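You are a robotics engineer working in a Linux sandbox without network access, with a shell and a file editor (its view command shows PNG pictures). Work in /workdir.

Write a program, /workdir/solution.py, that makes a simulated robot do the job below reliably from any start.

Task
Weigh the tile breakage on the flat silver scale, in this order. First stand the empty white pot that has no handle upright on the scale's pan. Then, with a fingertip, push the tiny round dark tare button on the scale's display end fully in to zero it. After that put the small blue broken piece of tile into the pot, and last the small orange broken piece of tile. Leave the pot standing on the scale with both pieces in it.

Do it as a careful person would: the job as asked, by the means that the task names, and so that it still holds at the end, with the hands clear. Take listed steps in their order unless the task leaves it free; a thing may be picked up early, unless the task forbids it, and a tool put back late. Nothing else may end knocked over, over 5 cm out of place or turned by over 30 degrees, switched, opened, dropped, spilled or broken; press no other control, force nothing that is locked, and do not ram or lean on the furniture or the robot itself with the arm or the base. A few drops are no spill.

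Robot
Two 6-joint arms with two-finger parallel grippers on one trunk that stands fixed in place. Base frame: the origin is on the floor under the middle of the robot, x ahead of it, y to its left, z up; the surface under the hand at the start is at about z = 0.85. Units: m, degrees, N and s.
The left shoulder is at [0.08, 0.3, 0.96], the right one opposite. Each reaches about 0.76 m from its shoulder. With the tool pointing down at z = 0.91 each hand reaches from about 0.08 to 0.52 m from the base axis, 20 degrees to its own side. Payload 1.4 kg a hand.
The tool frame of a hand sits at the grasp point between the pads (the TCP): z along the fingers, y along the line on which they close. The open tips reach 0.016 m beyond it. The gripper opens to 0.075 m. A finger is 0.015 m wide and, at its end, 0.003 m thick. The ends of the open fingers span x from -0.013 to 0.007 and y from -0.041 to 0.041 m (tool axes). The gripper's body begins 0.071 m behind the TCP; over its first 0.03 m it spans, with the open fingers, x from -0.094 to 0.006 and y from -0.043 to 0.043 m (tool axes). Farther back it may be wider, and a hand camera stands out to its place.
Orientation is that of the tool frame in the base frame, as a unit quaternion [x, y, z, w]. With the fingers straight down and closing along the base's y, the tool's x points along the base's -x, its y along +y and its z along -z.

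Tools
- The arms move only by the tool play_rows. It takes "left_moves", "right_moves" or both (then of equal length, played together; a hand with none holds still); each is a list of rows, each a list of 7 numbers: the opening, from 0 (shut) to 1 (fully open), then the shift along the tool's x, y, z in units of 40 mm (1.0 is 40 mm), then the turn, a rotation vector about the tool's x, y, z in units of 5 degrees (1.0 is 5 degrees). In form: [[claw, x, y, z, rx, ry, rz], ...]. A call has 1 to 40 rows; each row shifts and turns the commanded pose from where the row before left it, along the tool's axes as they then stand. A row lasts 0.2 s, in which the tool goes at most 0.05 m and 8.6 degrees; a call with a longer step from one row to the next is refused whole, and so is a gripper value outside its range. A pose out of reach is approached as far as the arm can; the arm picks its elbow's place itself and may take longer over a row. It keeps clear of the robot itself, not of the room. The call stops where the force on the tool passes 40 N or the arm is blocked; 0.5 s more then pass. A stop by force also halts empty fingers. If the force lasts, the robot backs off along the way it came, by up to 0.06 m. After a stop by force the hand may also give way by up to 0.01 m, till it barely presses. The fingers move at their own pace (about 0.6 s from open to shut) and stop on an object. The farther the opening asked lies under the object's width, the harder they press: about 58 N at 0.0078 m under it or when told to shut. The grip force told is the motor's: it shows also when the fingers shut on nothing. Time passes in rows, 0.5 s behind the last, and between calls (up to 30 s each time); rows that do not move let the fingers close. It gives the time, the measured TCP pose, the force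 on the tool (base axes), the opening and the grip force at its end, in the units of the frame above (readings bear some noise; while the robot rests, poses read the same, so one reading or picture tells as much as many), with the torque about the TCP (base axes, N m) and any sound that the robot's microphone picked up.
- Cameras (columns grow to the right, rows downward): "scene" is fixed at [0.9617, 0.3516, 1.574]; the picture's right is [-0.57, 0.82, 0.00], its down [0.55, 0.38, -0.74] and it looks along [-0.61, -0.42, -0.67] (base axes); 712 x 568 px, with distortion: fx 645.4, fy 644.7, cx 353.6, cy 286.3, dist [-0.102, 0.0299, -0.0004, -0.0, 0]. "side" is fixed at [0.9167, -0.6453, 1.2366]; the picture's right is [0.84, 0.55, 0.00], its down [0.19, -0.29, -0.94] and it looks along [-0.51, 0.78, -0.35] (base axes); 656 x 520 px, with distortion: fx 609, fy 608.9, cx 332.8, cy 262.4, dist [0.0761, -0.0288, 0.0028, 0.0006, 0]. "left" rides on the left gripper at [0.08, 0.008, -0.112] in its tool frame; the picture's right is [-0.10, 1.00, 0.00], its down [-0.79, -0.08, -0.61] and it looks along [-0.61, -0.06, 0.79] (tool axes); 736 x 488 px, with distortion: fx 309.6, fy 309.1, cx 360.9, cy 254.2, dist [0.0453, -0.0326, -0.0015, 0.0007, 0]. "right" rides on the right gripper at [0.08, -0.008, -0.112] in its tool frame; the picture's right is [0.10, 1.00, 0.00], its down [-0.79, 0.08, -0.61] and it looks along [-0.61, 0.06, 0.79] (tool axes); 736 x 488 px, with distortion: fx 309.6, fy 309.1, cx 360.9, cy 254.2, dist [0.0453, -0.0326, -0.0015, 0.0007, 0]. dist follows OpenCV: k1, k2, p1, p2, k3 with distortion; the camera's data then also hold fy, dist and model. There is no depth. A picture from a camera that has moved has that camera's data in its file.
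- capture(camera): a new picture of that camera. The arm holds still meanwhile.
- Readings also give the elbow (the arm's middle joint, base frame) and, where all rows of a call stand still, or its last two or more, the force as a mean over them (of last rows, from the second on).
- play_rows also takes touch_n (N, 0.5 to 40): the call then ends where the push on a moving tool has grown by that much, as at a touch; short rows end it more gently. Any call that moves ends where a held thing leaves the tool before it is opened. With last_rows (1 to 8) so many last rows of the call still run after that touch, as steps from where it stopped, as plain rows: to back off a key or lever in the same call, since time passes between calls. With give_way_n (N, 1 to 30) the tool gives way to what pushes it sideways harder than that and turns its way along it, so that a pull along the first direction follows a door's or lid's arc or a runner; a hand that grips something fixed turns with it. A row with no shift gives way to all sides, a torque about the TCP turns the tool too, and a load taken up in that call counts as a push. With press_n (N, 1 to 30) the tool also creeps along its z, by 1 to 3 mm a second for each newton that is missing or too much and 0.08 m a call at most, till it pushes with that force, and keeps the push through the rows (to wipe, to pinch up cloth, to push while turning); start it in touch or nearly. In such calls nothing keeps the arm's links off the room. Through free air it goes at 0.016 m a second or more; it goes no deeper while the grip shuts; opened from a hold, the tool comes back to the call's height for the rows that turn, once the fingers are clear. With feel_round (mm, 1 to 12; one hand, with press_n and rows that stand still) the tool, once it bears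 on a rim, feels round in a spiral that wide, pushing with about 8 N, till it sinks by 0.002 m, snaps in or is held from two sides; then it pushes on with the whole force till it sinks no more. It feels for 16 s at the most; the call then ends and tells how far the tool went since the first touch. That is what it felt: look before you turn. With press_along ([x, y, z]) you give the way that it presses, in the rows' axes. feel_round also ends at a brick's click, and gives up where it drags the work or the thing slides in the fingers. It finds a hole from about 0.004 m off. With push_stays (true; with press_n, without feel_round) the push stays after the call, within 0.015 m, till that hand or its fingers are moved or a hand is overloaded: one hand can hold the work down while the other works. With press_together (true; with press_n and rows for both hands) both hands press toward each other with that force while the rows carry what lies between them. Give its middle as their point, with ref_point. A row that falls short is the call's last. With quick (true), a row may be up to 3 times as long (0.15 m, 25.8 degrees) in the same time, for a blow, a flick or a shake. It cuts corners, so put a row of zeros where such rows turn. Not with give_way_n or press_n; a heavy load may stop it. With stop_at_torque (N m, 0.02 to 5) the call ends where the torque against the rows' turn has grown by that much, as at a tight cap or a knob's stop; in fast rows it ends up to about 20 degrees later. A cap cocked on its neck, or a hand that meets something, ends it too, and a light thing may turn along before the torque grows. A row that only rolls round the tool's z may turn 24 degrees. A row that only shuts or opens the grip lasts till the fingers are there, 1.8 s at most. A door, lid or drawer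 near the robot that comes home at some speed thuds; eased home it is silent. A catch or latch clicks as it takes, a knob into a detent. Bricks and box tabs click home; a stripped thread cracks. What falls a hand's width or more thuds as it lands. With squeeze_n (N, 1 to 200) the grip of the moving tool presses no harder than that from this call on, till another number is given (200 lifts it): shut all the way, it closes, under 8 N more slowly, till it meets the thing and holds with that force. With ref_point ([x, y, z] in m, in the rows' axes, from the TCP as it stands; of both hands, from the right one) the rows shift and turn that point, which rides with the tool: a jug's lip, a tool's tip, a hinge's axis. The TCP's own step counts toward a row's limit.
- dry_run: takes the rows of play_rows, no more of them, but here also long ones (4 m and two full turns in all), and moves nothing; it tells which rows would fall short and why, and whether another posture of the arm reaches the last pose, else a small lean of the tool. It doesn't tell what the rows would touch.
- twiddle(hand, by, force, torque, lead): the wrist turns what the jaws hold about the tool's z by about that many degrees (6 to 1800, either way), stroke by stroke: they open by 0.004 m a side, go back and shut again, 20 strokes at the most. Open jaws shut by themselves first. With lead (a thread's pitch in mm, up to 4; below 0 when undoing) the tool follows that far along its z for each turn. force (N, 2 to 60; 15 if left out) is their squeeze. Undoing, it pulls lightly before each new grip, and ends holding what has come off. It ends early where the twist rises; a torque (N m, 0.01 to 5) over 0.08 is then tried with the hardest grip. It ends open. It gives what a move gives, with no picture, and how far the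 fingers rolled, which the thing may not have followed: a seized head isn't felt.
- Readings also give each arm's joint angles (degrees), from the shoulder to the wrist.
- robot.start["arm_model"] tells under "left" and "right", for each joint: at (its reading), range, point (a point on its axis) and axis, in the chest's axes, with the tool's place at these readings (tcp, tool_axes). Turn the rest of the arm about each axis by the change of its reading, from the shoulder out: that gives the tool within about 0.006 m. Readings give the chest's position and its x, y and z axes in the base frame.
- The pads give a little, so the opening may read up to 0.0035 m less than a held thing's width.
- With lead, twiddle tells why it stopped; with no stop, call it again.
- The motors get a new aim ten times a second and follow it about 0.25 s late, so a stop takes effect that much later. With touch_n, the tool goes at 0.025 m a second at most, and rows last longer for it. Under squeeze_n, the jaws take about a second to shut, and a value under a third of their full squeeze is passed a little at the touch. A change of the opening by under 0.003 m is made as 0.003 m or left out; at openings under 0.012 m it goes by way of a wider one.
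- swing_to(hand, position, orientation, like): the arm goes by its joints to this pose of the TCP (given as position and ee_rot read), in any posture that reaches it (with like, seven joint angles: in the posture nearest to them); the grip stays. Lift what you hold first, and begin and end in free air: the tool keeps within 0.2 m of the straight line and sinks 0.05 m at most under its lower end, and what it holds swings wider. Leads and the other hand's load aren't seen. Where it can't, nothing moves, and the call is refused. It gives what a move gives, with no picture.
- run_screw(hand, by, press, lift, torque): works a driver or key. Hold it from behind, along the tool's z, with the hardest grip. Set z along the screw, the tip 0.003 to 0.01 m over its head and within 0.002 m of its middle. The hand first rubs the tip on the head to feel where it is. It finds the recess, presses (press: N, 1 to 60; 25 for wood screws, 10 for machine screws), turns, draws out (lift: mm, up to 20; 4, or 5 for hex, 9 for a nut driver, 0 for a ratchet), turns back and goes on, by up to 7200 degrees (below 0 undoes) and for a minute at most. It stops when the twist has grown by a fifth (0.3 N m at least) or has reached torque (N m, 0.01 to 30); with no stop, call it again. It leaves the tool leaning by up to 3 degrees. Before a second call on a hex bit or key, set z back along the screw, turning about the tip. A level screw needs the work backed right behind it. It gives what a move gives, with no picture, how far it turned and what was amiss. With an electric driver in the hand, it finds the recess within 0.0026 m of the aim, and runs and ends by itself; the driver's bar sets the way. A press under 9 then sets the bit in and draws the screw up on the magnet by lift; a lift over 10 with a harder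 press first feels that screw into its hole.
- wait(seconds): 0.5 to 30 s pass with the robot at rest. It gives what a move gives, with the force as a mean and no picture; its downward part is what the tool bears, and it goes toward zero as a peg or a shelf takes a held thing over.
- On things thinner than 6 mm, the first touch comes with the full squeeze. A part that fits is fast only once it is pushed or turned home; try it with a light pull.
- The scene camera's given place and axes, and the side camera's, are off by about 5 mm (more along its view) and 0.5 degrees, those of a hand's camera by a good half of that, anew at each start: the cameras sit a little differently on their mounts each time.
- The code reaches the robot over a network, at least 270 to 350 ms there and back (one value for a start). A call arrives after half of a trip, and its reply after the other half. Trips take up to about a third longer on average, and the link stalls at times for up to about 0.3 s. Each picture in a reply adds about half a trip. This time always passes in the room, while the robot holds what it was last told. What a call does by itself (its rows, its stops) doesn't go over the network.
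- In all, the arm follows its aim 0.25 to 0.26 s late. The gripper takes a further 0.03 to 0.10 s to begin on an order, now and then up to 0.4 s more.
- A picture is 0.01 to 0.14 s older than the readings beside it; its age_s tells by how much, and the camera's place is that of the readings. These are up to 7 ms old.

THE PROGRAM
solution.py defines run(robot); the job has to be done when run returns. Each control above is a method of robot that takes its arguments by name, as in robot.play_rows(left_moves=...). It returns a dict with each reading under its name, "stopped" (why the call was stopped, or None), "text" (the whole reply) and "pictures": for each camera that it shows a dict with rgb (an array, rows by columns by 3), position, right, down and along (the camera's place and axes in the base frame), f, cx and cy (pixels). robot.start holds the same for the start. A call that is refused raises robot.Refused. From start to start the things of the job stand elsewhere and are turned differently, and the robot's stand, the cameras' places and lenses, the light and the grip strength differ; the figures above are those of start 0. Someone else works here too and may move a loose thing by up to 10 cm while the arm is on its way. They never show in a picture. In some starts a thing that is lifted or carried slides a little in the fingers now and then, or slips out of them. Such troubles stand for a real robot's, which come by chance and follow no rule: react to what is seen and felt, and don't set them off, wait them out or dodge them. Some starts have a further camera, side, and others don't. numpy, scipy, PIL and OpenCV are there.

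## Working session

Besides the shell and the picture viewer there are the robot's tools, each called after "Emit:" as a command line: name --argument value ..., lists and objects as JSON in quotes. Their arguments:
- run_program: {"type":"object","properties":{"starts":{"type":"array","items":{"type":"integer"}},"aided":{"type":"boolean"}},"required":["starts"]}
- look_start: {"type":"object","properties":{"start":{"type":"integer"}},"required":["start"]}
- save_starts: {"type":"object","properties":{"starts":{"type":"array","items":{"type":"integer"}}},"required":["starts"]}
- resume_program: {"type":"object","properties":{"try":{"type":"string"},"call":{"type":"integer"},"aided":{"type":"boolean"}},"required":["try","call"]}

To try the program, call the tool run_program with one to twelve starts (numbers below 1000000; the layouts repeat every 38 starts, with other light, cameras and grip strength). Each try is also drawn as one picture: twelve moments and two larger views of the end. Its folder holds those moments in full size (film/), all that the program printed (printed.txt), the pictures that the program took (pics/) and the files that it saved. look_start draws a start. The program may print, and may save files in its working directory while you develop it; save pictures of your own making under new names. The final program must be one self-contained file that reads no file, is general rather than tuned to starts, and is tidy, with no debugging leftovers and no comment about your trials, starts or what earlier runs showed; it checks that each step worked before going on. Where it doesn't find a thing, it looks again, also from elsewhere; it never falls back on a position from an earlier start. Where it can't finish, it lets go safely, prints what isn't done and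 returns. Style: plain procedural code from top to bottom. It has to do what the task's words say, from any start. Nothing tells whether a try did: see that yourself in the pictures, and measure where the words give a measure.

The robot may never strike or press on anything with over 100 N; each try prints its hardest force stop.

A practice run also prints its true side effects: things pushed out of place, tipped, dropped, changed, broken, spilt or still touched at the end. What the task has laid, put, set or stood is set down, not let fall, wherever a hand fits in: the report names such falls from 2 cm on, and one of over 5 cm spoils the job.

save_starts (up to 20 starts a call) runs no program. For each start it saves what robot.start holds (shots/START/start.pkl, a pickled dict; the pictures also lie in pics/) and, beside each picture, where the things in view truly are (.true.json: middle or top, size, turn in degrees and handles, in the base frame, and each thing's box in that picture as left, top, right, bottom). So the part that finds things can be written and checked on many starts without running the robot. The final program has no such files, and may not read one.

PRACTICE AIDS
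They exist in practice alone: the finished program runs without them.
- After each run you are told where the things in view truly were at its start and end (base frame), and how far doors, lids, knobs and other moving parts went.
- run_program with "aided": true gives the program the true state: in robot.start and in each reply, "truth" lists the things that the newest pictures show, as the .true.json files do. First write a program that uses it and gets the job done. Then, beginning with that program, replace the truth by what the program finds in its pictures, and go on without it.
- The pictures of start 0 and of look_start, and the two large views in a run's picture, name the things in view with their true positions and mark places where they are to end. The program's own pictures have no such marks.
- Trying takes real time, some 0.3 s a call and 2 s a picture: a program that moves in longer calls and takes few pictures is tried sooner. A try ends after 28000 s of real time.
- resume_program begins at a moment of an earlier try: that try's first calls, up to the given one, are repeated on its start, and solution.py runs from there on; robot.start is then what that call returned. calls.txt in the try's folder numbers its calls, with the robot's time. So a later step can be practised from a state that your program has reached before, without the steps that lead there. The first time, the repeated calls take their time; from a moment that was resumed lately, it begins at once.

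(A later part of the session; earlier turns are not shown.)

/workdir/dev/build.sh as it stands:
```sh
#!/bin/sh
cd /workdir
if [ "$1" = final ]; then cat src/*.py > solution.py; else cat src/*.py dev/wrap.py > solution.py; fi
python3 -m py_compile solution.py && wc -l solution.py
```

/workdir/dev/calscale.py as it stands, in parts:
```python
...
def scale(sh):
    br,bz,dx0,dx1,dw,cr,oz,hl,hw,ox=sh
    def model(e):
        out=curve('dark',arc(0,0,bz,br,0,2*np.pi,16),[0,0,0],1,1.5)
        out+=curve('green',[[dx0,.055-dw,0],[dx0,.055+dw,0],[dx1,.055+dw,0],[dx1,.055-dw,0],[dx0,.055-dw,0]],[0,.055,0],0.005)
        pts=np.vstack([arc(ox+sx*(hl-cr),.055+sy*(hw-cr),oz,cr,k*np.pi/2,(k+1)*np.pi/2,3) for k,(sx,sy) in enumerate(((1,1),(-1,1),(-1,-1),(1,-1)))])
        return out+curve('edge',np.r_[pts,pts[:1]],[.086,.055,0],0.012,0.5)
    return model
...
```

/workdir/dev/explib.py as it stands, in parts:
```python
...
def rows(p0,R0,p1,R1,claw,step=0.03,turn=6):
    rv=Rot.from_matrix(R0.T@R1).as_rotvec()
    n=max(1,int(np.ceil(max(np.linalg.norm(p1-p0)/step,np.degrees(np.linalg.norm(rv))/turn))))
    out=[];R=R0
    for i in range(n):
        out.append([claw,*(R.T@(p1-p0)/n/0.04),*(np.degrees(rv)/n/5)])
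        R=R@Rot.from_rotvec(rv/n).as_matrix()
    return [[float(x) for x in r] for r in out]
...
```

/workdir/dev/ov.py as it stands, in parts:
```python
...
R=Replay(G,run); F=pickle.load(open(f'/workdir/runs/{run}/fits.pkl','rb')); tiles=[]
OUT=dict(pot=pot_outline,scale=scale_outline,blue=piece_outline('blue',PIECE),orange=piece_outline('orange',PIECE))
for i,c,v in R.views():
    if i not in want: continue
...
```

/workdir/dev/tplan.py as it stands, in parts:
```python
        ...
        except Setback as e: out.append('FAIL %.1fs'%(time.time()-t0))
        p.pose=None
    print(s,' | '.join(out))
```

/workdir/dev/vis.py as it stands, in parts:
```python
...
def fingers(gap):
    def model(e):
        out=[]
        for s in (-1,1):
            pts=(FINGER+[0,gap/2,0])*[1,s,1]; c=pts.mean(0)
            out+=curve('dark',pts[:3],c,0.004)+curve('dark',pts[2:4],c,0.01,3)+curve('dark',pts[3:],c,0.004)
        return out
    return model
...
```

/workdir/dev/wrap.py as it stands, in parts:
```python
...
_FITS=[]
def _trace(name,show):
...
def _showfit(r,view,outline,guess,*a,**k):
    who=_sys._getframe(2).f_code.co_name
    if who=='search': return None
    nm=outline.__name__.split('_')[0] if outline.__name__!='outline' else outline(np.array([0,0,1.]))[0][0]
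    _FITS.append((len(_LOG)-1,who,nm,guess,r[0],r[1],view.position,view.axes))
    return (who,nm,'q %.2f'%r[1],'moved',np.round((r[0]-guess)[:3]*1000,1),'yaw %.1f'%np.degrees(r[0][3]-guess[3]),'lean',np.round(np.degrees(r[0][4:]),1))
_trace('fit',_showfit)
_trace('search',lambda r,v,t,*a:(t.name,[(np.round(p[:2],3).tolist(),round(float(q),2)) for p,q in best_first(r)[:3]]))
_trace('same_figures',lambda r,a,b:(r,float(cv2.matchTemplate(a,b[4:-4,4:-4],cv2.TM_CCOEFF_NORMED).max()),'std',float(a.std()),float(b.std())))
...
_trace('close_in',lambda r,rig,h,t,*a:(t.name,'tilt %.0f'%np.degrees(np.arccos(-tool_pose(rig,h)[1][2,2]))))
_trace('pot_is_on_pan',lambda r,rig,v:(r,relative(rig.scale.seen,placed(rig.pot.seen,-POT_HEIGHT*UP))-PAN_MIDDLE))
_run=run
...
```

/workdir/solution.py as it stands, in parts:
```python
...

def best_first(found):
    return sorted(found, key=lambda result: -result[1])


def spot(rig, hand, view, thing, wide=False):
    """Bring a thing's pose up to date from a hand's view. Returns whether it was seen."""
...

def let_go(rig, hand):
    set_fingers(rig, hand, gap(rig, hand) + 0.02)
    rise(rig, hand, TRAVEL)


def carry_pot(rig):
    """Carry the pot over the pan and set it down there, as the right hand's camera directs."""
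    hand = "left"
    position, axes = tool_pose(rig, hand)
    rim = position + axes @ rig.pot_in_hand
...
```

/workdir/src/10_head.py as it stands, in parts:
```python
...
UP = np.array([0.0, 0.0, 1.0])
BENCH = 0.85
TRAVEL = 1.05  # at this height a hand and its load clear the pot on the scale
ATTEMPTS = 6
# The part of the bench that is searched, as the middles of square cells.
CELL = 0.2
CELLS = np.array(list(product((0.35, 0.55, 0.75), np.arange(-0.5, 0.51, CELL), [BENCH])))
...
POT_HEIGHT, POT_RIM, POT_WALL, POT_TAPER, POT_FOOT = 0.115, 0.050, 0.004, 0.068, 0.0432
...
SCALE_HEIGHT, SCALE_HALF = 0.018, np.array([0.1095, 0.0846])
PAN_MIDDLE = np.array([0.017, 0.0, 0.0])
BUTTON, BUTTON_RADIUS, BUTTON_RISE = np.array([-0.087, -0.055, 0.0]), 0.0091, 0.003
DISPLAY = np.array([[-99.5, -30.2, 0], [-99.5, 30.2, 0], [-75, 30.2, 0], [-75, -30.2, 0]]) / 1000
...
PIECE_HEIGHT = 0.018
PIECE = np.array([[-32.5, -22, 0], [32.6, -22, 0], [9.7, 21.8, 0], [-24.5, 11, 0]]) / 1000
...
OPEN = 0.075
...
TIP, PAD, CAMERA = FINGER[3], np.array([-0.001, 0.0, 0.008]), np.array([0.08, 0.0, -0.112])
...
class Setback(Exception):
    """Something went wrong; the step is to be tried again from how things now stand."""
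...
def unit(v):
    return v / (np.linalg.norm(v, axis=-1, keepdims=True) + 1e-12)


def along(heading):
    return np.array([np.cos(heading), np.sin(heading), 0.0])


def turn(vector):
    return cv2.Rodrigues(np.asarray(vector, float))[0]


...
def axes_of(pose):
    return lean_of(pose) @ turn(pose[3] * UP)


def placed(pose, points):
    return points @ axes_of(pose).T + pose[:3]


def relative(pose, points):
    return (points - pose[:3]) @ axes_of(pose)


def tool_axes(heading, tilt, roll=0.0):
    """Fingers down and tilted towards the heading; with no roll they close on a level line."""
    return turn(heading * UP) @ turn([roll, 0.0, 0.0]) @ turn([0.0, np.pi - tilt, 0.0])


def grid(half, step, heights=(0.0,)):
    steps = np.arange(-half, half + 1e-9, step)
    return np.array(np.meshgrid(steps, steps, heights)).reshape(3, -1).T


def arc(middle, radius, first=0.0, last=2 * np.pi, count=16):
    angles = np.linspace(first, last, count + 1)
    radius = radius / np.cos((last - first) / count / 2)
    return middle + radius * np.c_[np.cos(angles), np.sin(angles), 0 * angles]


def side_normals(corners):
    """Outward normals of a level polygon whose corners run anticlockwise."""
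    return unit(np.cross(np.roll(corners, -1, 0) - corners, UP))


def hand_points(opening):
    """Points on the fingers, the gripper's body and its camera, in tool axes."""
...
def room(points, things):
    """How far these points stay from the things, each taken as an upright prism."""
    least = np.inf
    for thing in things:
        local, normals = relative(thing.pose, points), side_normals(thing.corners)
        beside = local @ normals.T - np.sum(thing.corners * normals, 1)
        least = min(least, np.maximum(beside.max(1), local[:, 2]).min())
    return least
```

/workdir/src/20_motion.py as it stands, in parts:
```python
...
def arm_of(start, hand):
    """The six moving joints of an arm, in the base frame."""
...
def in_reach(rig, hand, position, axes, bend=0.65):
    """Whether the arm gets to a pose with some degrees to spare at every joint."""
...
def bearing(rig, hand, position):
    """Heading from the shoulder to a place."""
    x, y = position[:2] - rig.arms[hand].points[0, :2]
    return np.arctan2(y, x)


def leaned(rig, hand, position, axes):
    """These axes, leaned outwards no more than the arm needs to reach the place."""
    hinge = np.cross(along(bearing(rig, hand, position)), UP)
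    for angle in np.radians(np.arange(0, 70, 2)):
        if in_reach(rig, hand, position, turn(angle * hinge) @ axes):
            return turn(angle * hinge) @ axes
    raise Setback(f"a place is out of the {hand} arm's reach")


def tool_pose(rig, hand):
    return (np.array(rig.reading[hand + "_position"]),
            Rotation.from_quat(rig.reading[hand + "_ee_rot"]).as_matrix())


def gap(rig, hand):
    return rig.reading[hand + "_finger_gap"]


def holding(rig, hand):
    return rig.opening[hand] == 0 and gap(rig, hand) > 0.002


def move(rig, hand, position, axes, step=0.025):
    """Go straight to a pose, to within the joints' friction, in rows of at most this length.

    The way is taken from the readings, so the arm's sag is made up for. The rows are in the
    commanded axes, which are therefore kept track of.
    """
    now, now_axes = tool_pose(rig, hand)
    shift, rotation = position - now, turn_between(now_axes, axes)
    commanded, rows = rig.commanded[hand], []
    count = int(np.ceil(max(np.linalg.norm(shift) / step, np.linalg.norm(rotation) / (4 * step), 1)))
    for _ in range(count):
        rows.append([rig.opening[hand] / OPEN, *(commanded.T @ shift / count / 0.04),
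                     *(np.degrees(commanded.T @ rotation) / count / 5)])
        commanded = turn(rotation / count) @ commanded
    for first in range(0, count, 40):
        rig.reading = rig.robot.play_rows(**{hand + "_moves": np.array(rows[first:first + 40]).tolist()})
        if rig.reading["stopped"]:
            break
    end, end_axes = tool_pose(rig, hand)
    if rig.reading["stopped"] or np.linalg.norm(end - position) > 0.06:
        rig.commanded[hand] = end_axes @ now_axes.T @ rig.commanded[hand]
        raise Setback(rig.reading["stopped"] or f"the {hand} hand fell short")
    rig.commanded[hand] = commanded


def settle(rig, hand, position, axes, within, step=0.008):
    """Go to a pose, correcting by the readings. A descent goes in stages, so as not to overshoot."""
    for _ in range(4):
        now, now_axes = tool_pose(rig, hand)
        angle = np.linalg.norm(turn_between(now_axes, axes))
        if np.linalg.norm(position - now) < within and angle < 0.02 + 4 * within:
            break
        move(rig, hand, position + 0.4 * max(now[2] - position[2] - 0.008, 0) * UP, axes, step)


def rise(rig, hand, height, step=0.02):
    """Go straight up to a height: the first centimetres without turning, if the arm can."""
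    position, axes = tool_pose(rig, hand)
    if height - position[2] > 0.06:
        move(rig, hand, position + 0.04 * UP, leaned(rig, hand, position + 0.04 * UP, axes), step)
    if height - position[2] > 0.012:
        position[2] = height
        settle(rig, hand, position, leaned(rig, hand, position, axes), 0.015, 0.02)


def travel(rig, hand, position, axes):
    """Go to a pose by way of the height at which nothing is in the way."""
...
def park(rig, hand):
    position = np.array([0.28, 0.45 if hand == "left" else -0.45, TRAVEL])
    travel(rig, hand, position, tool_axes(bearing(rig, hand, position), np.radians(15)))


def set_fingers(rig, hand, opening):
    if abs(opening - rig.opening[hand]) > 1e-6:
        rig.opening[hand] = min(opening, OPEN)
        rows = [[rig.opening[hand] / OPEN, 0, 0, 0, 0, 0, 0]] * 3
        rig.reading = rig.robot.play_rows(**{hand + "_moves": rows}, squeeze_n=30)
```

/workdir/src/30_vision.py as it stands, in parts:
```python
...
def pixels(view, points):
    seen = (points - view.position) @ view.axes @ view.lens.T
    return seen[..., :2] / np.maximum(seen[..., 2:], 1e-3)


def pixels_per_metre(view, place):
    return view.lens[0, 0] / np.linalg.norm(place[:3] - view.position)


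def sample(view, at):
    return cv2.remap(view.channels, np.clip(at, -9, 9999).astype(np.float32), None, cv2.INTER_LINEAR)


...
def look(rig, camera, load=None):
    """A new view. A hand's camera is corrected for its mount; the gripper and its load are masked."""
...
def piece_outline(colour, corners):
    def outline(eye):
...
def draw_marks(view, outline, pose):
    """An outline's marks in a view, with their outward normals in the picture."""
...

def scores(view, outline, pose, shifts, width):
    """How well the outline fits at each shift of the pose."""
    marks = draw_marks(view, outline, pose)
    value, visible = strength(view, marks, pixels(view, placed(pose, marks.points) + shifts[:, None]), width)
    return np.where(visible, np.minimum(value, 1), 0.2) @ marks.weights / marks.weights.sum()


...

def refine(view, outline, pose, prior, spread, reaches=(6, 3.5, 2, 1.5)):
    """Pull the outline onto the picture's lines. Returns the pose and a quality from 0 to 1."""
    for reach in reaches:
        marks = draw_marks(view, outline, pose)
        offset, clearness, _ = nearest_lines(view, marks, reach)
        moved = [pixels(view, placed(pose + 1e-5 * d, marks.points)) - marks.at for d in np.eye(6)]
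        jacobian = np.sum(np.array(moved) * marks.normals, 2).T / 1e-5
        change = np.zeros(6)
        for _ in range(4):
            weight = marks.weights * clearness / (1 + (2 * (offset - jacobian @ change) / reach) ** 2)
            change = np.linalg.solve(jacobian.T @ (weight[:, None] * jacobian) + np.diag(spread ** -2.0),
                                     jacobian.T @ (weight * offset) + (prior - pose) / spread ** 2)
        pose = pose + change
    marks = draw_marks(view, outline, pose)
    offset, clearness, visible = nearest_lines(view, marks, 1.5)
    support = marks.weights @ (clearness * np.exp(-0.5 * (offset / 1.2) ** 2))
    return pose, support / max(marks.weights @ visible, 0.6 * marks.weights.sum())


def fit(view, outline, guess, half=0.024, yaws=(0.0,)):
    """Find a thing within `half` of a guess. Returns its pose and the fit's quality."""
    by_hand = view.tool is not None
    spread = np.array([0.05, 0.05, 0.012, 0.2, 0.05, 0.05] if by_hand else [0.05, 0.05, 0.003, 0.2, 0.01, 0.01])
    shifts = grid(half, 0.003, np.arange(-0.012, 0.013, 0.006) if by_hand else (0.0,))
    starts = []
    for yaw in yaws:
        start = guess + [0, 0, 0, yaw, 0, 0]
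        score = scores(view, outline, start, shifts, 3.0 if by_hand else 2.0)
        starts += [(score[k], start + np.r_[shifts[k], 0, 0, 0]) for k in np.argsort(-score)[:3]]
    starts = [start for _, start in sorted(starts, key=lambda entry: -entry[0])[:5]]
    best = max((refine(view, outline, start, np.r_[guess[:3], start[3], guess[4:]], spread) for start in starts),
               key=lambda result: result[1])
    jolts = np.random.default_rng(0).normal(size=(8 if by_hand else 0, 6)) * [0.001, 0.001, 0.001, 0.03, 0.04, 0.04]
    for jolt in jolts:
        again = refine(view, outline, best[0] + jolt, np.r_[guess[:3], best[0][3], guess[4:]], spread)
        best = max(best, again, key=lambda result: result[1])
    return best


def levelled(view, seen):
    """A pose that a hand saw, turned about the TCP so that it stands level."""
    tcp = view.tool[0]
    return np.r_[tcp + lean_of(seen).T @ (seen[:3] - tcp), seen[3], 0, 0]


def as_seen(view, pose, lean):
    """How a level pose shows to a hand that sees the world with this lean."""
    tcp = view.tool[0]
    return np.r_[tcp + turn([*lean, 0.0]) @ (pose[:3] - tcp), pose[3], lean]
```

View /workdir/dev/m1.png

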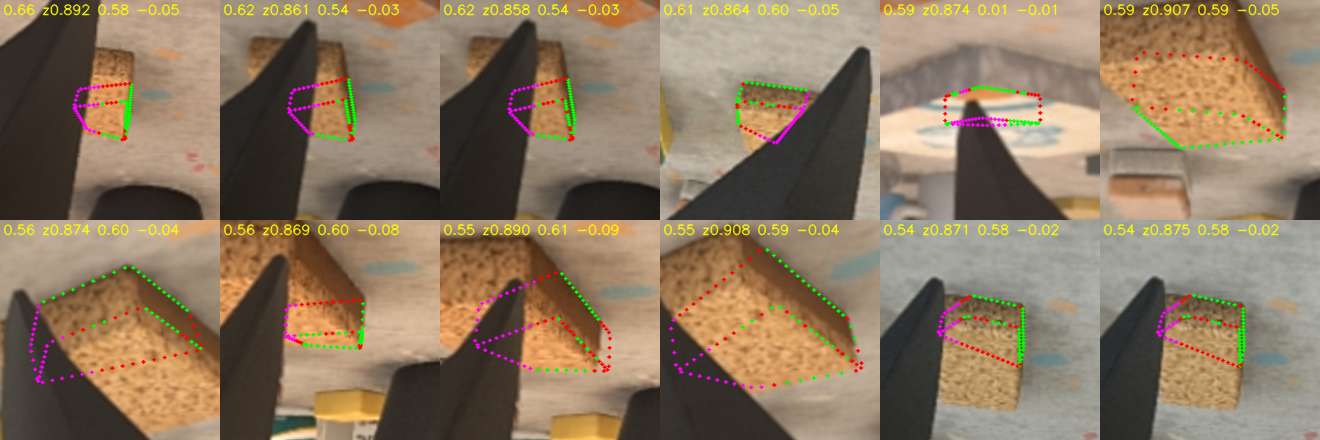

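```bash
cd /workdir; grep -h same_figures runs/00[789]*/notes.txt | awk '{print $3, substr($4,1,4)}' | sort | uniq -c | tr '\n' ';'; echo
cat > src/40_find.py <<'E'
# ---------------------------------------------------------------- finding things

def make_thing(name, shapes, height, step, turns):
    """A thing of the job, with a shape for each side that it may lie on.

    A search for it goes in steps of this length and through so many turns.
    """
    shapes = [SimpleNamespace(outline=outline, corners=corners) for outline, corners in shapes]
    return SimpleNamespace(name=name, shapes=shapes, shape=shapes[0], height=height, step=step,
                           yaws=np.arange(turns) * 2 * np.pi / turns, pose=None, seen=None)


def make_rig(robot):
    """All that is known about the robot, the things and how far the job has come."""
    rig = SimpleNamespace(robot=robot, reading=robot.start, arms={}, commanded={}, opening={},
                          mounts={}, leans={}, picked_at={},
                          figures=None, on_pan=False, zeroed=False, last_act=None)
    for hand in ("left", "right"):
        rig.arms[hand] = arm_of(robot.start, hand)
        rig.commanded[hand] = tool_pose(rig, hand)[1]
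        rig.opening[hand] = OPEN
        rig.mounts[hand] = SimpleNamespace(pose=np.zeros(6), quality=0.0)
        rig.leans[hand] = np.zeros(2)
    rig.fixed_cameras = [name for name in robot.start["pictures"] if name not in rig.arms]
    rim = arc(0 * UP, POT_RIM + POT_WALL / 2)[:-1]
    top = np.array([[1, 1, 0], [-1, 1, 0], [-1, -1, 0], [1, -1, 0]]) * np.r_[SCALE_HALF, 0]
    faces = (PIECE, PIECE[::-1] * [1, -1, 1])
    rig.pot = make_thing("pot", [(pot_outline, rim)], POT_HEIGHT, 0.003, 1)
    rig.scale = make_thing("scale", [(scale_outline, top)], SCALE_HEIGHT, 0.008, 36)
    rig.pieces = [make_thing(colour + " piece", [(piece_outline(colour, face), face) for face in faces],
                             PIECE_HEIGHT, 0.006, 18) for colour in ("blue", "orange")]
    return rig


def search(view, thing, cells, count):
    """Look for a thing all over these square cells. Returns (pose, quality, shape) of the best places."""
    shifts, found = grid(CELL / 2, thing.step), []
    cells = cells + thing.height * UP
    places = np.vstack([cell + shifts for cell in cells])
    widths = [max(2.0, 0.8 * thing.step * pixels_per_metre(view, cell)) for cell in cells]
    for shape in thing.shapes:
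        values = np.max([np.concatenate([scores(view, shape.outline, np.r_[cell, yaw, 0, 0], shifts, width, 3)
                                         for cell, width in zip(cells, widths)]) for yaw in thing.yaws], 0)
        for _ in range(count):
            place = places[values.argmax()]
            values[np.linalg.norm(places - place, axis=1) < 0.025] = -1
            guess = np.r_[place, 0, 0, 0]
            found.append((*fit(view, shape.outline, guess, 0.012, thing.yaws, in_sight=0.85), shape))
    return found


def best_first(found):
    return sorted(found, key=lambda result: -result[1])


def spot(rig, hand, view, thing, any_way_round=False):
    """Bring a thing's pose up to date from a hand's view. Returns whether it was seen.

    Where it doesn't fit well at its last place, the bench round about is searched.
    """
    guess = as_seen(view, thing.pose, rig.leans[hand])
    shapes, yaws = (thing.shapes, thing.yaws) if any_way_round else ([thing.shape], [0.0])
    found = [(*fit(view, shape.outline, guess, 0.024, yaws), shape) for shape in shapes]
    if best_first(found)[0][1] < SURE + 0.08:
        cells = guess[:3] - thing.height * UP + grid(CELL / 2, CELL)
        found += [result for result in search(view, thing, cells, 3)
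                  if np.linalg.norm(result[0][:3] - guess[:3]) < 0.15]
    seen, quality, shape = best_first(found)[0]
    if quality >= SURE:
        thing.seen, thing.pose, thing.shape = seen, levelled(view, seen), shape
    return quality >= SURE


def look_at(rig, hand, thing):
    """Take a hand's camera to where it shows a thing clear of the fingers."""
    target = thing.pose[:3] - thing.height / 2 * UP
    slant = 0.28 if thing in rig.pieces else 0.5
    for tilt in np.radians(np.arange(20, 60, 3)):
        axes = tool_axes(bearing(rig, hand, target), tilt)
        ray, eye = axes @ [-slant, 0, 1], axes @ CAMERA
        position = target + ray * (TRAVEL + eye[2] - target[2]) / ray[2] - eye
        if in_reach(rig, hand, position, axes):
            travel(rig, hand, position, axes)
            break
    return look(rig, hand)


def go_see(rig, hand, thing):
    """Look at a thing with a hand, following it if it has moved. Returns the view, or None."""
    for _ in range(3):
        before = thing.pose
        view = look_at(rig, hand, thing)
        if not spot(rig, hand, view, thing, any_way_round=True):
            return None
        if np.linalg.norm(thing.pose[:3] - before[:3]) < 0.04:
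            if thing not in rig.pieces:
                rig.leans[hand] = thing.seen[4:]
            return view
    return None


def survey(rig, things):
    """With the hands out of the way, list for each thing where the fixed cameras would put it."""
    for hand in rig.arms:
        if not holding(rig, hand):
            park(rig, hand)
    views = [look(rig, camera) for camera in rig.fixed_cameras]
    found = [best_first(sum((search(view, thing, CELLS, 4) for view in views), [])) for thing in things]
    return [[np.r_[pose[:4], 0, 0] for pose, _, _ in results] for results in found]


def find(rig, hand, thing):
    """Leave a hand looking at a thing: where it was, where the fixed cameras show it, or anywhere."""
    def leads():
        yield thing.pose
        yield from survey(rig, [thing])[0][:4]
        own_side = CELLS[CELLS[:, 1] * (1 if hand == "left" else -1) > -CELL]
        yield from (np.r_[cell + thing.height * UP, 0, 0, 0] for cell in own_side)

    last_known = thing.pose
    for lead in leads():
        thing.pose = lead
        view = go_see(rig, hand, thing)
        if view:
            return view
    thing.pose = last_known
    raise Setback(f"the {thing.name} is nowhere to be seen")


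def aim(rig, hand, thing, point, axes):
    """A tool pose that is given in a thing's axes, as the hand's readings are to show it."""
    return placed(thing.pose, point), turn([*rig.leans[hand], 0.0]) @ axes_of(thing.pose) @ axes


def close_in(rig, hand, thing, point, axes, heights, within, load=None):
    """Bring the tool down over a pose given in the thing's axes, looking again at each height.

    The joints' friction swallows small corrections, so after a miss the hand backs off and
    comes down anew.
    """
    def goal(height):
        position, wanted = aim(rig, hand, thing, point + height * UP, axes)
        return position, leaned(rig, hand, position, wanted, 0.5)

    planned = placed(thing.pose, point + 0.02 * axes.T)
    travel(rig, hand, *goal(heights[0]))
    for attempt in range(4):
        for height in heights:
            settle(rig, hand, *goal(height), within=0.0025 + 0.25 * (height - heights[-1]))
            seen = spot(rig, hand, look(rig, hand, load), thing)
            if not seen or np.abs(placed(thing.pose, point + 0.02 * axes.T) - planned).max() > 0.04:
                raise Setback(f"the {thing.name} is no longer where it was")
        if np.linalg.norm(goal(heights[-1])[0] - tool_pose(rig, hand)[0]) < within + 0.001 * attempt:
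            return
        heights = (heights[-1] + 0.025, heights[-1])
    raise Setback(f"the hand did not get to the {thing.name}")


E
cat > src/50_job.py <<'E'
# ---------------------------------------------------------------- the pot

def pot_grip(heading, tilt):
    """The tool's pose, in the pot's axes, with the pads flat on the wall at the left of the rim."""
    axes = tool_axes(heading, tilt, -np.arctan(POT_TAPER))
    return (POT_RIM - 0.001) * along(heading + np.pi / 2) - 0.013 * UP - axes @ PAD, axes


def pick_pot(rig):
    """Take the pot by the rim, at a tilt with which the arm also reaches over the pan.

    Returns the rim's middle in tool axes.
    """
    hand = "left"
    find(rig, hand, rig.pot)
    places = [rig.pot.pose[:3], placed(rig.scale.pose, PAN_MIDDLE + POT_HEIGHT * UP)]
    for tilt in np.radians(np.arange(30, 66, 2)):
        grips = [pot_grip(bearing(rig, hand, place), tilt) for place in places]
        if all(in_reach(rig, hand, place + point + 0.04 * UP, axes, 0.5)
               for place, (point, axes) in zip(places, grips)):
            break
    set_fingers(rig, hand, 0.04)
    # From lower down the camera would see the rim edge on.
    close_in(rig, hand, rig.pot, *grips[0], (0.08, 0.055), 0.01)
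    rig.leans[hand] = rig.pot.seen[4:]
    settle(rig, hand, *aim(rig, hand, rig.pot, *grips[0]), 0.003)
    set_fingers(rig, hand, 0.0)
    position, axes = rig.picked_at[hand] = tool_pose(rig, hand)
    if not 0.002 < gap(rig, hand) < 0.012:
        let_go(rig, hand)
        raise Setback("the fingers missed the pot's wall")
    return (rig.pot.pose[:3] - position) @ axes


def carry_pot(rig, position, axes):
    """Take the pot over a place, just high enough to clear the scale."""
    hand = "left"
    now, now_axes = tool_pose(rig, hand)
    height = rig.picked_at[hand][0][2] + SCALE_HEIGHT + 0.025
    settle(rig, hand, np.r_[now[:2], height], now_axes, 0.006, 0.01)
    move(rig, hand, np.r_[position[:2], height], axes, 0.02)


def stand_pot(rig, rim_in_hand):
    """Set the held pot down on the pan, as the right hand's camera directs."""
    hand = "left"
    pan = placed(rig.scale.pose, PAN_MIDDLE)
    swing = bearing(rig, hand, pan) - bearing(rig, hand, rig.pot.pose)
    axes = turn(swing * UP) @ tool_pose(rig, hand)[1]
    carry_pot(rig, pan - axes @ rim_in_hand, axes)
    for _ in range(6):
        view = find(rig, "right", rig.scale)
        position, axes = tool_pose(rig, hand)
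        guess = as_seen(view, np.r_[position + axes @ rim_in_hand, 0, 0, 0], rig.leans["right"])
        seen, quality = fit(view, pot_outline, guess, 0.036)
        if quality < SURE or not holding(rig, hand):
            raise Setback("the pot is not to be seen in the hand")
        foot = relative(rig.scale.seen, placed(seen, arc(-POT_HEIGHT * UP, POT_FOOT)[:-1]))
        aside, height = (PAN_MIDDLE - foot.mean(0)) * [1, 1, 0], foot[:, 2].min()
        if np.linalg.norm(aside) < 0.012 and height < 0.003:
            move(rig, hand, position - 0.003 * UP, axes)
            let_go(rig, hand)
            rig.pot.pose = np.r_[placed(rig.scale.pose, PAN_MIDDLE + POT_HEIGHT * UP), 0, 0, 0]
            return
        down = height if np.linalg.norm(aside) < 0.01 else height - 0.012
        position += axes_of(rig.scale.pose) @ aside - down * UP
        if not in_reach(rig, hand, position, axes, 0.3):
            break
        settle(rig, hand, position, axes, 0.003)
    raise Setback("the pot does not come down on the pan")


# ---------------------------------------------------------------- the button

def plan_press(rig):
    """The tool's pose, in the scale's axes, with the fingertip on the button and clear of the pot."""
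    button = BUTTON + BUTTON_RISE * UP
    heading = bearing(rig, "right", placed(rig.scale.pose, button)) - rig.scale.pose[3]
    for clearance, aside, tilt in product((0.03, 0.015), (0, -25, 25, -50, 50), (38, 44, 48)):
        axes = tool_axes(heading + np.radians(aside), np.radians(tilt))
        point = button - axes @ TIP
        if (room(placed(rig.scale.pose, point + hand_points(0.0) @ axes.T), [rig.pot]) > clearance
                and in_reach(rig, "right", *aim(rig, "right", rig.scale, point + 0.02 * UP, axes))):
            return point, axes
    raise Setback("the fingertip cannot get at the button")


def press_tare(rig):
    """Push the button in with the tip of the shut fingers."""
    hand = "right"
    point, axes = plan_press(rig)
    set_fingers(rig, hand, 0.0)
    close_in(rig, hand, rig.scale, point, axes, (0.04, 0.01), 0.004)
    # The wrist gives under the push and would let the tip slide ahead, so it leads back a little.
    way = -unit(UP + 0.2 * unit(tool_pose(rig, hand)[1][:, 2] * [1, 1, 0]))
    rig.reading = rig.robot.play_rows(right_moves=[[0.0] * 7] * 16, press_n=6,
                                      press_along=(way @ rig.commanded[hand]).tolist())
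    rig.last_act = "press"


# ---------------------------------------------------------------- the pieces

def piece_grips(corners):
    """Ways to pinch a piece between a side and the corner opposite: (middle, direction, width)."""
    for a, b, normal in zip(corners, np.roll(corners, -1, 0), side_normals(corners)):
        corner = corners[(corners @ normal).argmin()]
        width = (a - corner) @ normal
        if 0.2 < (corner - a) @ (b - a) / np.sum((b - a) ** 2) < 0.8:
            middle, across = corner + width / 2 * normal, np.cross(UP, normal)
            middle += 0.25 * across * (across @ (corners.mean(0) - middle))
            yield middle, np.arctan2(normal[1], normal[0]), width


def plan_pinch(rig, piece):
    """The easiest grip on a piece that the arm reaches with room to spare, in the piece's axes."""
    hand, options = "right", []
    ahead = bearing(rig, hand, piece.pose) - piece.pose[3]
    for (middle, direction, width), side, skew, tilt, roll in product(
            piece_grips(piece.shape.corners), (-90, 90), range(-20, 21, 10), range(-10, 51, 6), (0, -7, 7)):
        heading = direction + np.radians(side + skew)
        swing = np.degrees(np.arccos(np.cos(heading - ahead)))
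        cost = 1200 * width + 0.04 * skew ** 2 + 0.002 * swing ** 2 + 0.01 * (tilt - 22) ** 2 + 2 * abs(roll)
        if swing < 110:
            options.append((cost, middle, width, tool_axes(heading, np.radians(tilt), np.radians(roll))))
    options.sort(key=lambda option: option[0])
    others = [other for other in [rig.scale] + rig.pieces if other is not piece and not lies_on(piece.pose, other)]
    for bend, (_, middle, width, axes) in product((0.72, 0.5), options):
        opening = min(width + 0.02, OPEN)
        points = (hand_points(opening) - PAD) @ axes.T + middle
        lift = (0.0075 - piece.height - points[:, 2].min()) * UP
        point, points = middle - axes @ PAD + lift, placed(piece.pose, points + lift)
        if (room(points, [piece]) > 0.004 and room(points, others) > 0.006 and room(points, [rig.pot]) > 0.015
                and in_reach(rig, hand, *aim(rig, hand, piece, point, axes), bend)):
            return point, axes, opening
    raise Setback(f"the fingers cannot get at the {piece.name}")


def pick_piece(rig, piece):
    hand = "right"
    view = find(rig, hand, piece)
    for other in rig.pieces:
        if other is not piece:
            spot(rig, hand, view, other, any_way_round=True)
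    point, axes, opening = plan_pinch(rig, piece)
    set_fingers(rig, hand, opening)
    close_in(rig, hand, piece, point, axes, (0.045, 0.0), 0.005)
    set_fingers(rig, hand, 0.0)
    rig.picked_at[hand] = tool_pose(rig, hand)
    if gap(rig, hand) < 0.03:
        let_go(rig, hand)
        raise Setback(f"the fingers missed the {piece.name}")
    rig.last_act = "lift"
    rise(rig, hand, TRAVEL)


def held_corners(rig, view, piece):
    """The corners of the held piece in tool axes, as the view shows them."""
    (position, axes), (start, start_axes) = view.tool, rig.picked_at["right"]
    back = start_axes @ axes.T
    as_picked = SimpleNamespace(channels=view.channels, lens=view.lens, tool=(start, start_axes),
                                axes=back @ view.axes, position=start + back @ (view.position - position))
    seen, quality = fit(as_picked, piece.shape.outline, piece.seen, 0.018, np.radians(range(-20, 21, 10)))
    corners = np.r_[piece.shape.corners, piece.shape.corners - piece.height * UP]
    return (placed(seen if quality > SURE else piece.seen, corners) - start) @ start_axes


def deepest_place(points):
    """Where to put the TCP, from the rim's middle, so that these points go deepest into the pot."""
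    shifts = grid(0.03, 0.002)
    radii = np.linalg.norm(shifts[:, None, :2] + points[:, :2], axis=2)
    for margin in (0.007, 0.005, 0.003):
        depths = (POT_RIM - POT_WALL / 2 - margin - radii) / POT_TAPER
        over_wall = radii < POT_RIM + POT_WALL + 2 * margin
        lowest = np.where(depths > 0, -depths, np.where(over_wall, margin, -POT_HEIGHT / 2))
        heights = (lowest - points[:, 2]).max(1)
        if heights.min() + points[:, 2].min() < -0.015:
            break
    return shifts[heights.argmin()] + heights.min() * UP


def lower_piece(rig, piece):
    """Lower the held piece into the pot as far as the fingers fit, and let it go."""
    hand = "right"
    load = held_corners(rig, look(rig, hand), piece)
    heading = bearing(rig, hand, rig.pot.pose)
    above = rig.pot.pose[:3] + 0.03 * UP + 0.015 * along(heading)
    axes = leaned(rig, hand, above, tool_axes(heading, np.radians(10)))
    opening = min(gap(rig, hand) + 0.008, OPEN)
    points = np.r_[hand_points(opening), load] @ axes.T
    point = deepest_place(points)
    over = max(0.012 - point[2] - points[:, 2].min(), 0.0)
    close_in(rig, hand, rig.pot, point, axes, (over + 0.025, over), 0.006, load)
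    settle(rig, hand, placed(rig.pot.pose, point), tool_pose(rig, hand)[1], 0.005)
    if not holding(rig, hand):
        raise Setback(f"the {piece.name} slipped out")
    set_fingers(rig, hand, opening)
    rig.last_act = "release"


# ---------------------------------------------------------------- how things stand

def read_display(rig, view):
    """The figures on the scale's display, seen square on."""
    near, far = DISPLAY.min(0) + 0.002, DISPLAY.max(0) - 0.002
    x, y = np.meshgrid(np.arange(near[0], far[0], 0.0005), np.arange(near[1], far[1], 0.0005))
    return sample(view, pixels(view, placed(rig.scale.seen, np.dstack([x, y, 0 * x]))))[..., 0].copy()


def same_figures(one, other):
    return cv2.matchTemplate(one, other[4:-4, 4:-4], cv2.TM_CCOEFF_NORMED).max() > 0.7


def pot_is_on_pan(rig, view):
    """Whether the pot stands upright on the pan: well inside it, until the scale is zeroed."""
    last_known = rig.pot.pose
    rig.pot.pose = np.r_[placed(rig.scale.pose, PAN_MIDDLE + POT_HEIGHT * UP), 0, 0, 0]
    if not spot(rig, "right", view, rig.pot):
        rig.pot.pose = last_known
        return False
    rim, foot = relative(rig.scale.seen, placed(rig.pot.seen, np.array([0 * UP, -POT_HEIGHT * UP])))
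    allowed = 0.022 if rig.last_act is None else 0.032
    return np.abs(foot - PAN_MIDDLE).max() < allowed and np.linalg.norm((rim - foot)[:2]) < 0.02


def fell_beside_pot(rig, view, piece):
    """Whether any camera shows the piece lying on the scale; if so, its place is noted."""
    views = [view] + [look(rig, camera) for camera in rig.fixed_cameras]
    cells = rig.scale.pose[:3] + grid(0.02, 0.04)
    for pose, quality, _ in best_first(sum((search(each, piece, cells, 2) for each in views), [])):
        if quality >= SURE and lies_on(pose, rig.scale):
            piece.pose = np.r_[pose[:4], 0, 0]
            return True
    return False


def look_round(rig):
    """Find all things, and note how the empty scale shows zero."""
    things = [rig.pot, rig.scale, *rig.pieces]
    for thing, poses in zip(things, survey(rig, things)):
        thing.pose = poses[0]
    rig.figures = read_display(rig, find(rig, "right", rig.scale))


def take_stock(rig):
    """Look at the pot and the display to see whether the last step has worked."""
    view = find(rig, "right", rig.scale)
    figures = read_display(rig, view)
    rig.on_pan = pot_is_on_pan(rig, view)
    if not rig.on_pan:
        return
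    if same_figures(figures, rig.figures):
        rig.zeroed = rig.zeroed or rig.last_act == "press"
    elif rig.last_act == "release" or (rig.last_act == "lift" and not fell_beside_pot(rig, view, rig.pieces[0])):
        rig.pieces.pop(0)
        rig.figures, rig.last_act = figures, "weigh"


# ---------------------------------------------------------------- the job

def clear_hands(rig):
    """Set down what a hand still holds where it came from; lift and open both hands."""
    for hand in rig.arms:
        if holding(rig, hand):
            position, axes = rig.picked_at[hand]
            if hand == "left":
                carry_pot(rig, position, axes)
            else:
                travel(rig, hand, position + 0.04 * UP, axes)
            settle(rig, hand, position, axes, 0.003)
            let_go(rig, hand)
        rise(rig, hand, TRAVEL)
        set_fingers(rig, hand, OPEN)
    park(rig, "left")


def left_to_do(rig):
    return (["stand the pot on the scale"] * (not rig.on_pan) + ["zero the scale"] * (not rig.zeroed)
            + [f"put the {piece.name} into the pot" for piece in rig.pieces])


def run(robot):
    rig = make_rig(robot)
    for _ in range(ROUNDS):
        try:
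            clear_hands(rig)
            if rig.figures is None:
                look_round(rig)
            take_stock(rig)
            if not rig.on_pan:
                stand_pot(rig, pick_pot(rig))
            elif not rig.zeroed:
                press_tare(rig)
            elif rig.pieces:
                pick_piece(rig, rig.pieces[0])
                lower_piece(rig, rig.pieces[0])
            else:
                break
        except (Setback, robot.Refused) as trouble:
            print(f"Setback: {trouble}")
    for _ in range(3):
        try:
            clear_hands(rig)
            park(rig, "right")
            break
        except (Setback, robot.Refused) as trouble:
            print(f"The hands are not clear yet: {trouble}")
    if left_to_do(rig):
        print("Not done: " + "; ".join(left_to_do(rig)))
E
python3 - <<'E'
def sub(f,a,b):
    s=open(f).read(); assert s.count(a)==1,(f,a,s.count(a)); open(f,'w').write(s.replace(a,b))
f='src/10_head.py'
sub(f,"ATTEMPTS = 6\n","ROUNDS = 16  # steps of the job, with those that have to be done again\nSURE = 0.55  # the least quality at which the fit of an outline is believed\n")
sub(f,'''        local, normals = relative(thing.pose, points), side_normals(thing.corners)
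        beside = local @ normals.T - np.sum(thing.corners * normals, 1)
        least = min(least, np.maximum(beside.max(1), local[:, 2]).min())
    return least
''','''        local, normals = relative(thing.pose, points), side_normals(thing.shape.corners)
        beside = local @ normals.T - np.sum(thing.shape.corners * normals, 1)
        least = min(least, np.maximum(beside.max(1), local[:, 2]).min())
    return least


def lies_on(pose, thing):
    return room(np.array([[*pose[:2], BENCH]]), [thing]) < 0
''')
f='src/20_motion.py'
sub(f,"def leaned(rig, hand, position, axes):","def leaned(rig, hand, position, axes, bend=0.65):")
sub(f,"if in_reach(rig, hand, position, turn(angle * hinge) @ axes):","if in_reach(rig, hand, position, turn(angle * hinge) @ axes, bend):")
s=open(f).read(); i=s.index("    for first in range(0, count, 40):"); j=s.index("def settle")
s=s[:i]+'''    for first in range(0, count, 40):
        rig.reading = rig.robot.play_rows(**{hand + "_moves": np.array(rows[first:first + 40]).tolist()})
        if rig.reading["stopped"]:
            rig.commanded[hand] = tool_pose(rig, hand)[1]
            raise Setback(rig.reading["stopped"])
    rig.commanded[hand] = commanded
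    if np.linalg.norm(tool_pose(rig, hand)[0] - position) > 0.06:
        raise Setback(f"the {hand} hand fell short")


'''+s[j:]
s=s.rstrip()+'''


def let_go(rig, hand):
    set_fingers(rig, hand, gap(rig, hand) + 0.02)
    rise(rig, hand, TRAVEL)


'''
open(f,'w').write(s)
sub(f,"def rise(rig, hand, height, step=0.02):","def rise(rig, hand, height):")
sub(f,"leaned(rig, hand, position + 0.04 * UP, axes), step)","leaned(rig, hand, position + 0.04 * UP, axes, 0.5), 0.014)")
f='src/30_vision.py'
sub(f,'''def scores(view, outline, pose, shifts, width):
    """How well the outline fits at each shift of the pose."""
    marks = draw_marks(view, outline, pose)''','''def scores(view, outline, pose, shifts, width, every=1):
    """How well the outline fits at each shift of the pose, going by every so many of its marks."""
    marks = draw_marks(view, lambda eye: outline(eye)[::every], pose)''')
sub(f,'''def refine(view, outline, pose, prior, spread, reaches=(6, 3.5, 2, 1.5)):
    """Pull the outline onto the picture's lines. Returns the pose and a quality from 0 to 1."""
    for reach in reaches:''','''def refine(view, outline, pose, prior, spread, in_sight=0.6):
    """Pull the outline onto the picture's lines. Returns the pose and a quality from 0 to 1.

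    The quality drops where less than the given share of the outline is in sight.
    """
    for reach in (6, 3.5, 2, 1.5):''')
sub(f,"0.6 * marks.weights.sum())","in_sight * marks.weights.sum())")
s=open(f).read(); i=s.index("def fit("); j=s.index("def levelled")
s=s[:i]+'''def fit(view, outline, guess, half, yaws=(0.0,), in_sight=0.6):
    """Find a thing within `half` of a guess, turned by any of the yaws. Returns its pose and the quality."""
    def refined(start):
        return refine(view, outline, start, np.r_[guess[:3], start[3], guess[4:]], spread, in_sight)

    by_hand = view.tool is not None
    spread = np.array([0.05, 0.05, 0.012, 0.2, 0.05, 0.05] if by_hand else [0.05, 0.05, 0.003, 0.2, 0.01, 0.01])
    shifts = grid(half, 0.003, np.arange(-0.012, 0.013, 0.006) if by_hand else (0.0,))
    starts = []
    for yaw in yaws:
        start = guess + [0, 0, 0, yaw, 0, 0]
        score = scores(view, outline, start, shifts, 3.0 if by_hand else 2.0)
        starts += [(start + np.r_[shifts[k], 0, 0, 0], score[k]) for k in np.argsort(-score)[:3]]
    best = best_first([refined(start) for start, _ in best_first(starts)[:5]])[0]
    jolts = np.random.default_rng(0).normal(size=(8 if by_hand else 0, 6))
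    for jolt in jolts * [0.001, 0.001, 0.001, 0.03, 0.04, 0.04]:
        best = best_first([best, refined(best[0] + jolt)])[0]
    return best


def best_first(found):
    return sorted(found, key=lambda result: -result[1])


'''+s[j:]
open(f,'w').write(s)
sub('src/40_find.py','''def best_first(found):
    return sorted(found, key=lambda result: -result[1])


''','')
f='dev/wrap.py'
sub(f,"for p,q in best_first(r)[:3]","for p,q,_ in best_first(r)[:3]")
sub(f,"_trace('pot_is_on_pan',lambda r,rig,v:(r,relative(rig.scale.seen,placed(rig.pot.seen,-POT_HEIGHT*UP))-PAN_MIDDLE))","_trace('pot_is_on_pan',lambda r,rig,v:(r,rig.pot.seen is not None and relative(rig.scale.seen,placed(rig.pot.seen,-POT_HEIGHT*UP))-PAN_MIDDLE))\n_trace('fell_beside_pot',lambda r,*a:(r,))")
sub(f,"    who=_sys._getframe(2).f_code.co_name\n","    who=_sys._getframe(2).f_code.co_name\n    if who=='<listcomp>': who=_sys._getframe(3).f_code.co_name\n")
sub(f,"_FITS.append((len(_LOG)-1,who,nm,guess,r[0],r[1],view.position,view.axes))","flip=outline.__name__=='outline' and not any(np.array_equal(c.cell_contents,PIECE) for c in outline.__closure__)\n    if flip: nm+='F'\n    _FITS.append((len(_LOG)-1,who,nm,guess,r[0],r[1],view.position,view.axes))")
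sub('dev/ov.py',"for i,c,v in R.views():","for c in('blue','orange'): OUT[c+'F']=piece_outline(c,PIECE[::-1]*[1,-1,1])\nfor i,c,v in R.views():")
sub('dev/tplan.py',"        p.pose=None\n","        rig.pieces=rig.pieces[1:]\n")
E
sed -i 's/print(s,'"' | '"'.join(out))/if any("FAIL" in o or "op 64 tilt 2" not in o for o in out): print(s," | ".join(out))/' dev/tplan.py; python3 dev/tplan.py | tail -n +5; dev/build.sh
```

```text
      2 False 0.18;      3 False 0.19;      6 False 0.20;     21 False 0.21;     14 False 0.22;      2 False 0.23;      2 False 0.24;      1 False 0.26;      2 False 0.27;      1 False 0.29;      2 False 0.32;      2 True 0.98;     17 True 0.99;
4 op 64 tilt 20 roll  0 dir   90 swing  -13 (0.0s) | op 64 tilt 44 roll  0 dir   80 swing   48 (0.1s)
6 op 64 tilt 20 roll  0 dir   90 swing  -52 (0.0s) | op 64 tilt 32 roll  0 dir  100 swing  -68 (0.1s)
7 op 64 tilt 26 roll  0 dir   90 swing   89 (0.0s) | op 64 tilt 38 roll  0 dir   90 swing   19 (0.0s)
8 op 64 tilt 26 roll  0 dir   90 swing   10 (0.0s) | op 64 tilt 38 roll  0 dir   90 swing   45 (0.0s)
9 op 64 tilt 20 roll  0 dir   90 swing  -74 (0.0s) | op 64 tilt 32 roll  0 dir   90 swing  -26 (0.0s)
14 op 64 tilt 20 roll  0 dir   90 swing   -9 (0.0s) | op 64 tilt 32 roll  0 dir   90 swing  -59 (0.0s)
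17 op 64 tilt 20 roll  0 dir   90 swing   45 (0.0s) | op 64 tilt 50 roll  0 dir   90 swing   28 (0.1s)
18 op 64 tilt 20 roll  0 dir   90 swing  -28 (0.0s) | op 64 tilt 32 roll  0 dir   90 swing    2 (0.0s)
19 op 64 tilt 20 roll  0 dir   90 swing   -8 (0.0s) | op 64 tilt 44 roll  0 dir   90 swing  -28 (0.1s)
23 op 75 tilt 20 roll  0 dir   28 swing   23 (0.1s) | op 75 tilt 38 roll  0 dir   28 swing   47 (0.3s)
25 op 64 tilt 20 roll  0 dir   90 swing   74 (0.0s) | op 64 tilt 32 roll  0 dir   90 swing  -27 (0.0s)
29 op 64 tilt 20 roll  0 dir   90 swing   52 (0.0s) | op 64 tilt 50 roll  0 dir  100 swing  -67 (0.1s)
31 op 64 tilt 20 roll  0 dir   90 swing   22 (0.0s) | op 64 tilt 44 roll  0 dir  100 swing  -62 (0.1s)
32 op 64 tilt 20 roll  0 dir   90 swing    1 (0.0s) | op 64 tilt 38 roll  0 dir  100 swing  -50 (0.1s)
35 op 64 tilt 20 roll  0 dir   90 swing   -4 (0.0s) | op 64 tilt 38 roll  0 dir   90 swing   43 (0.0s)
1029 solution.py
```

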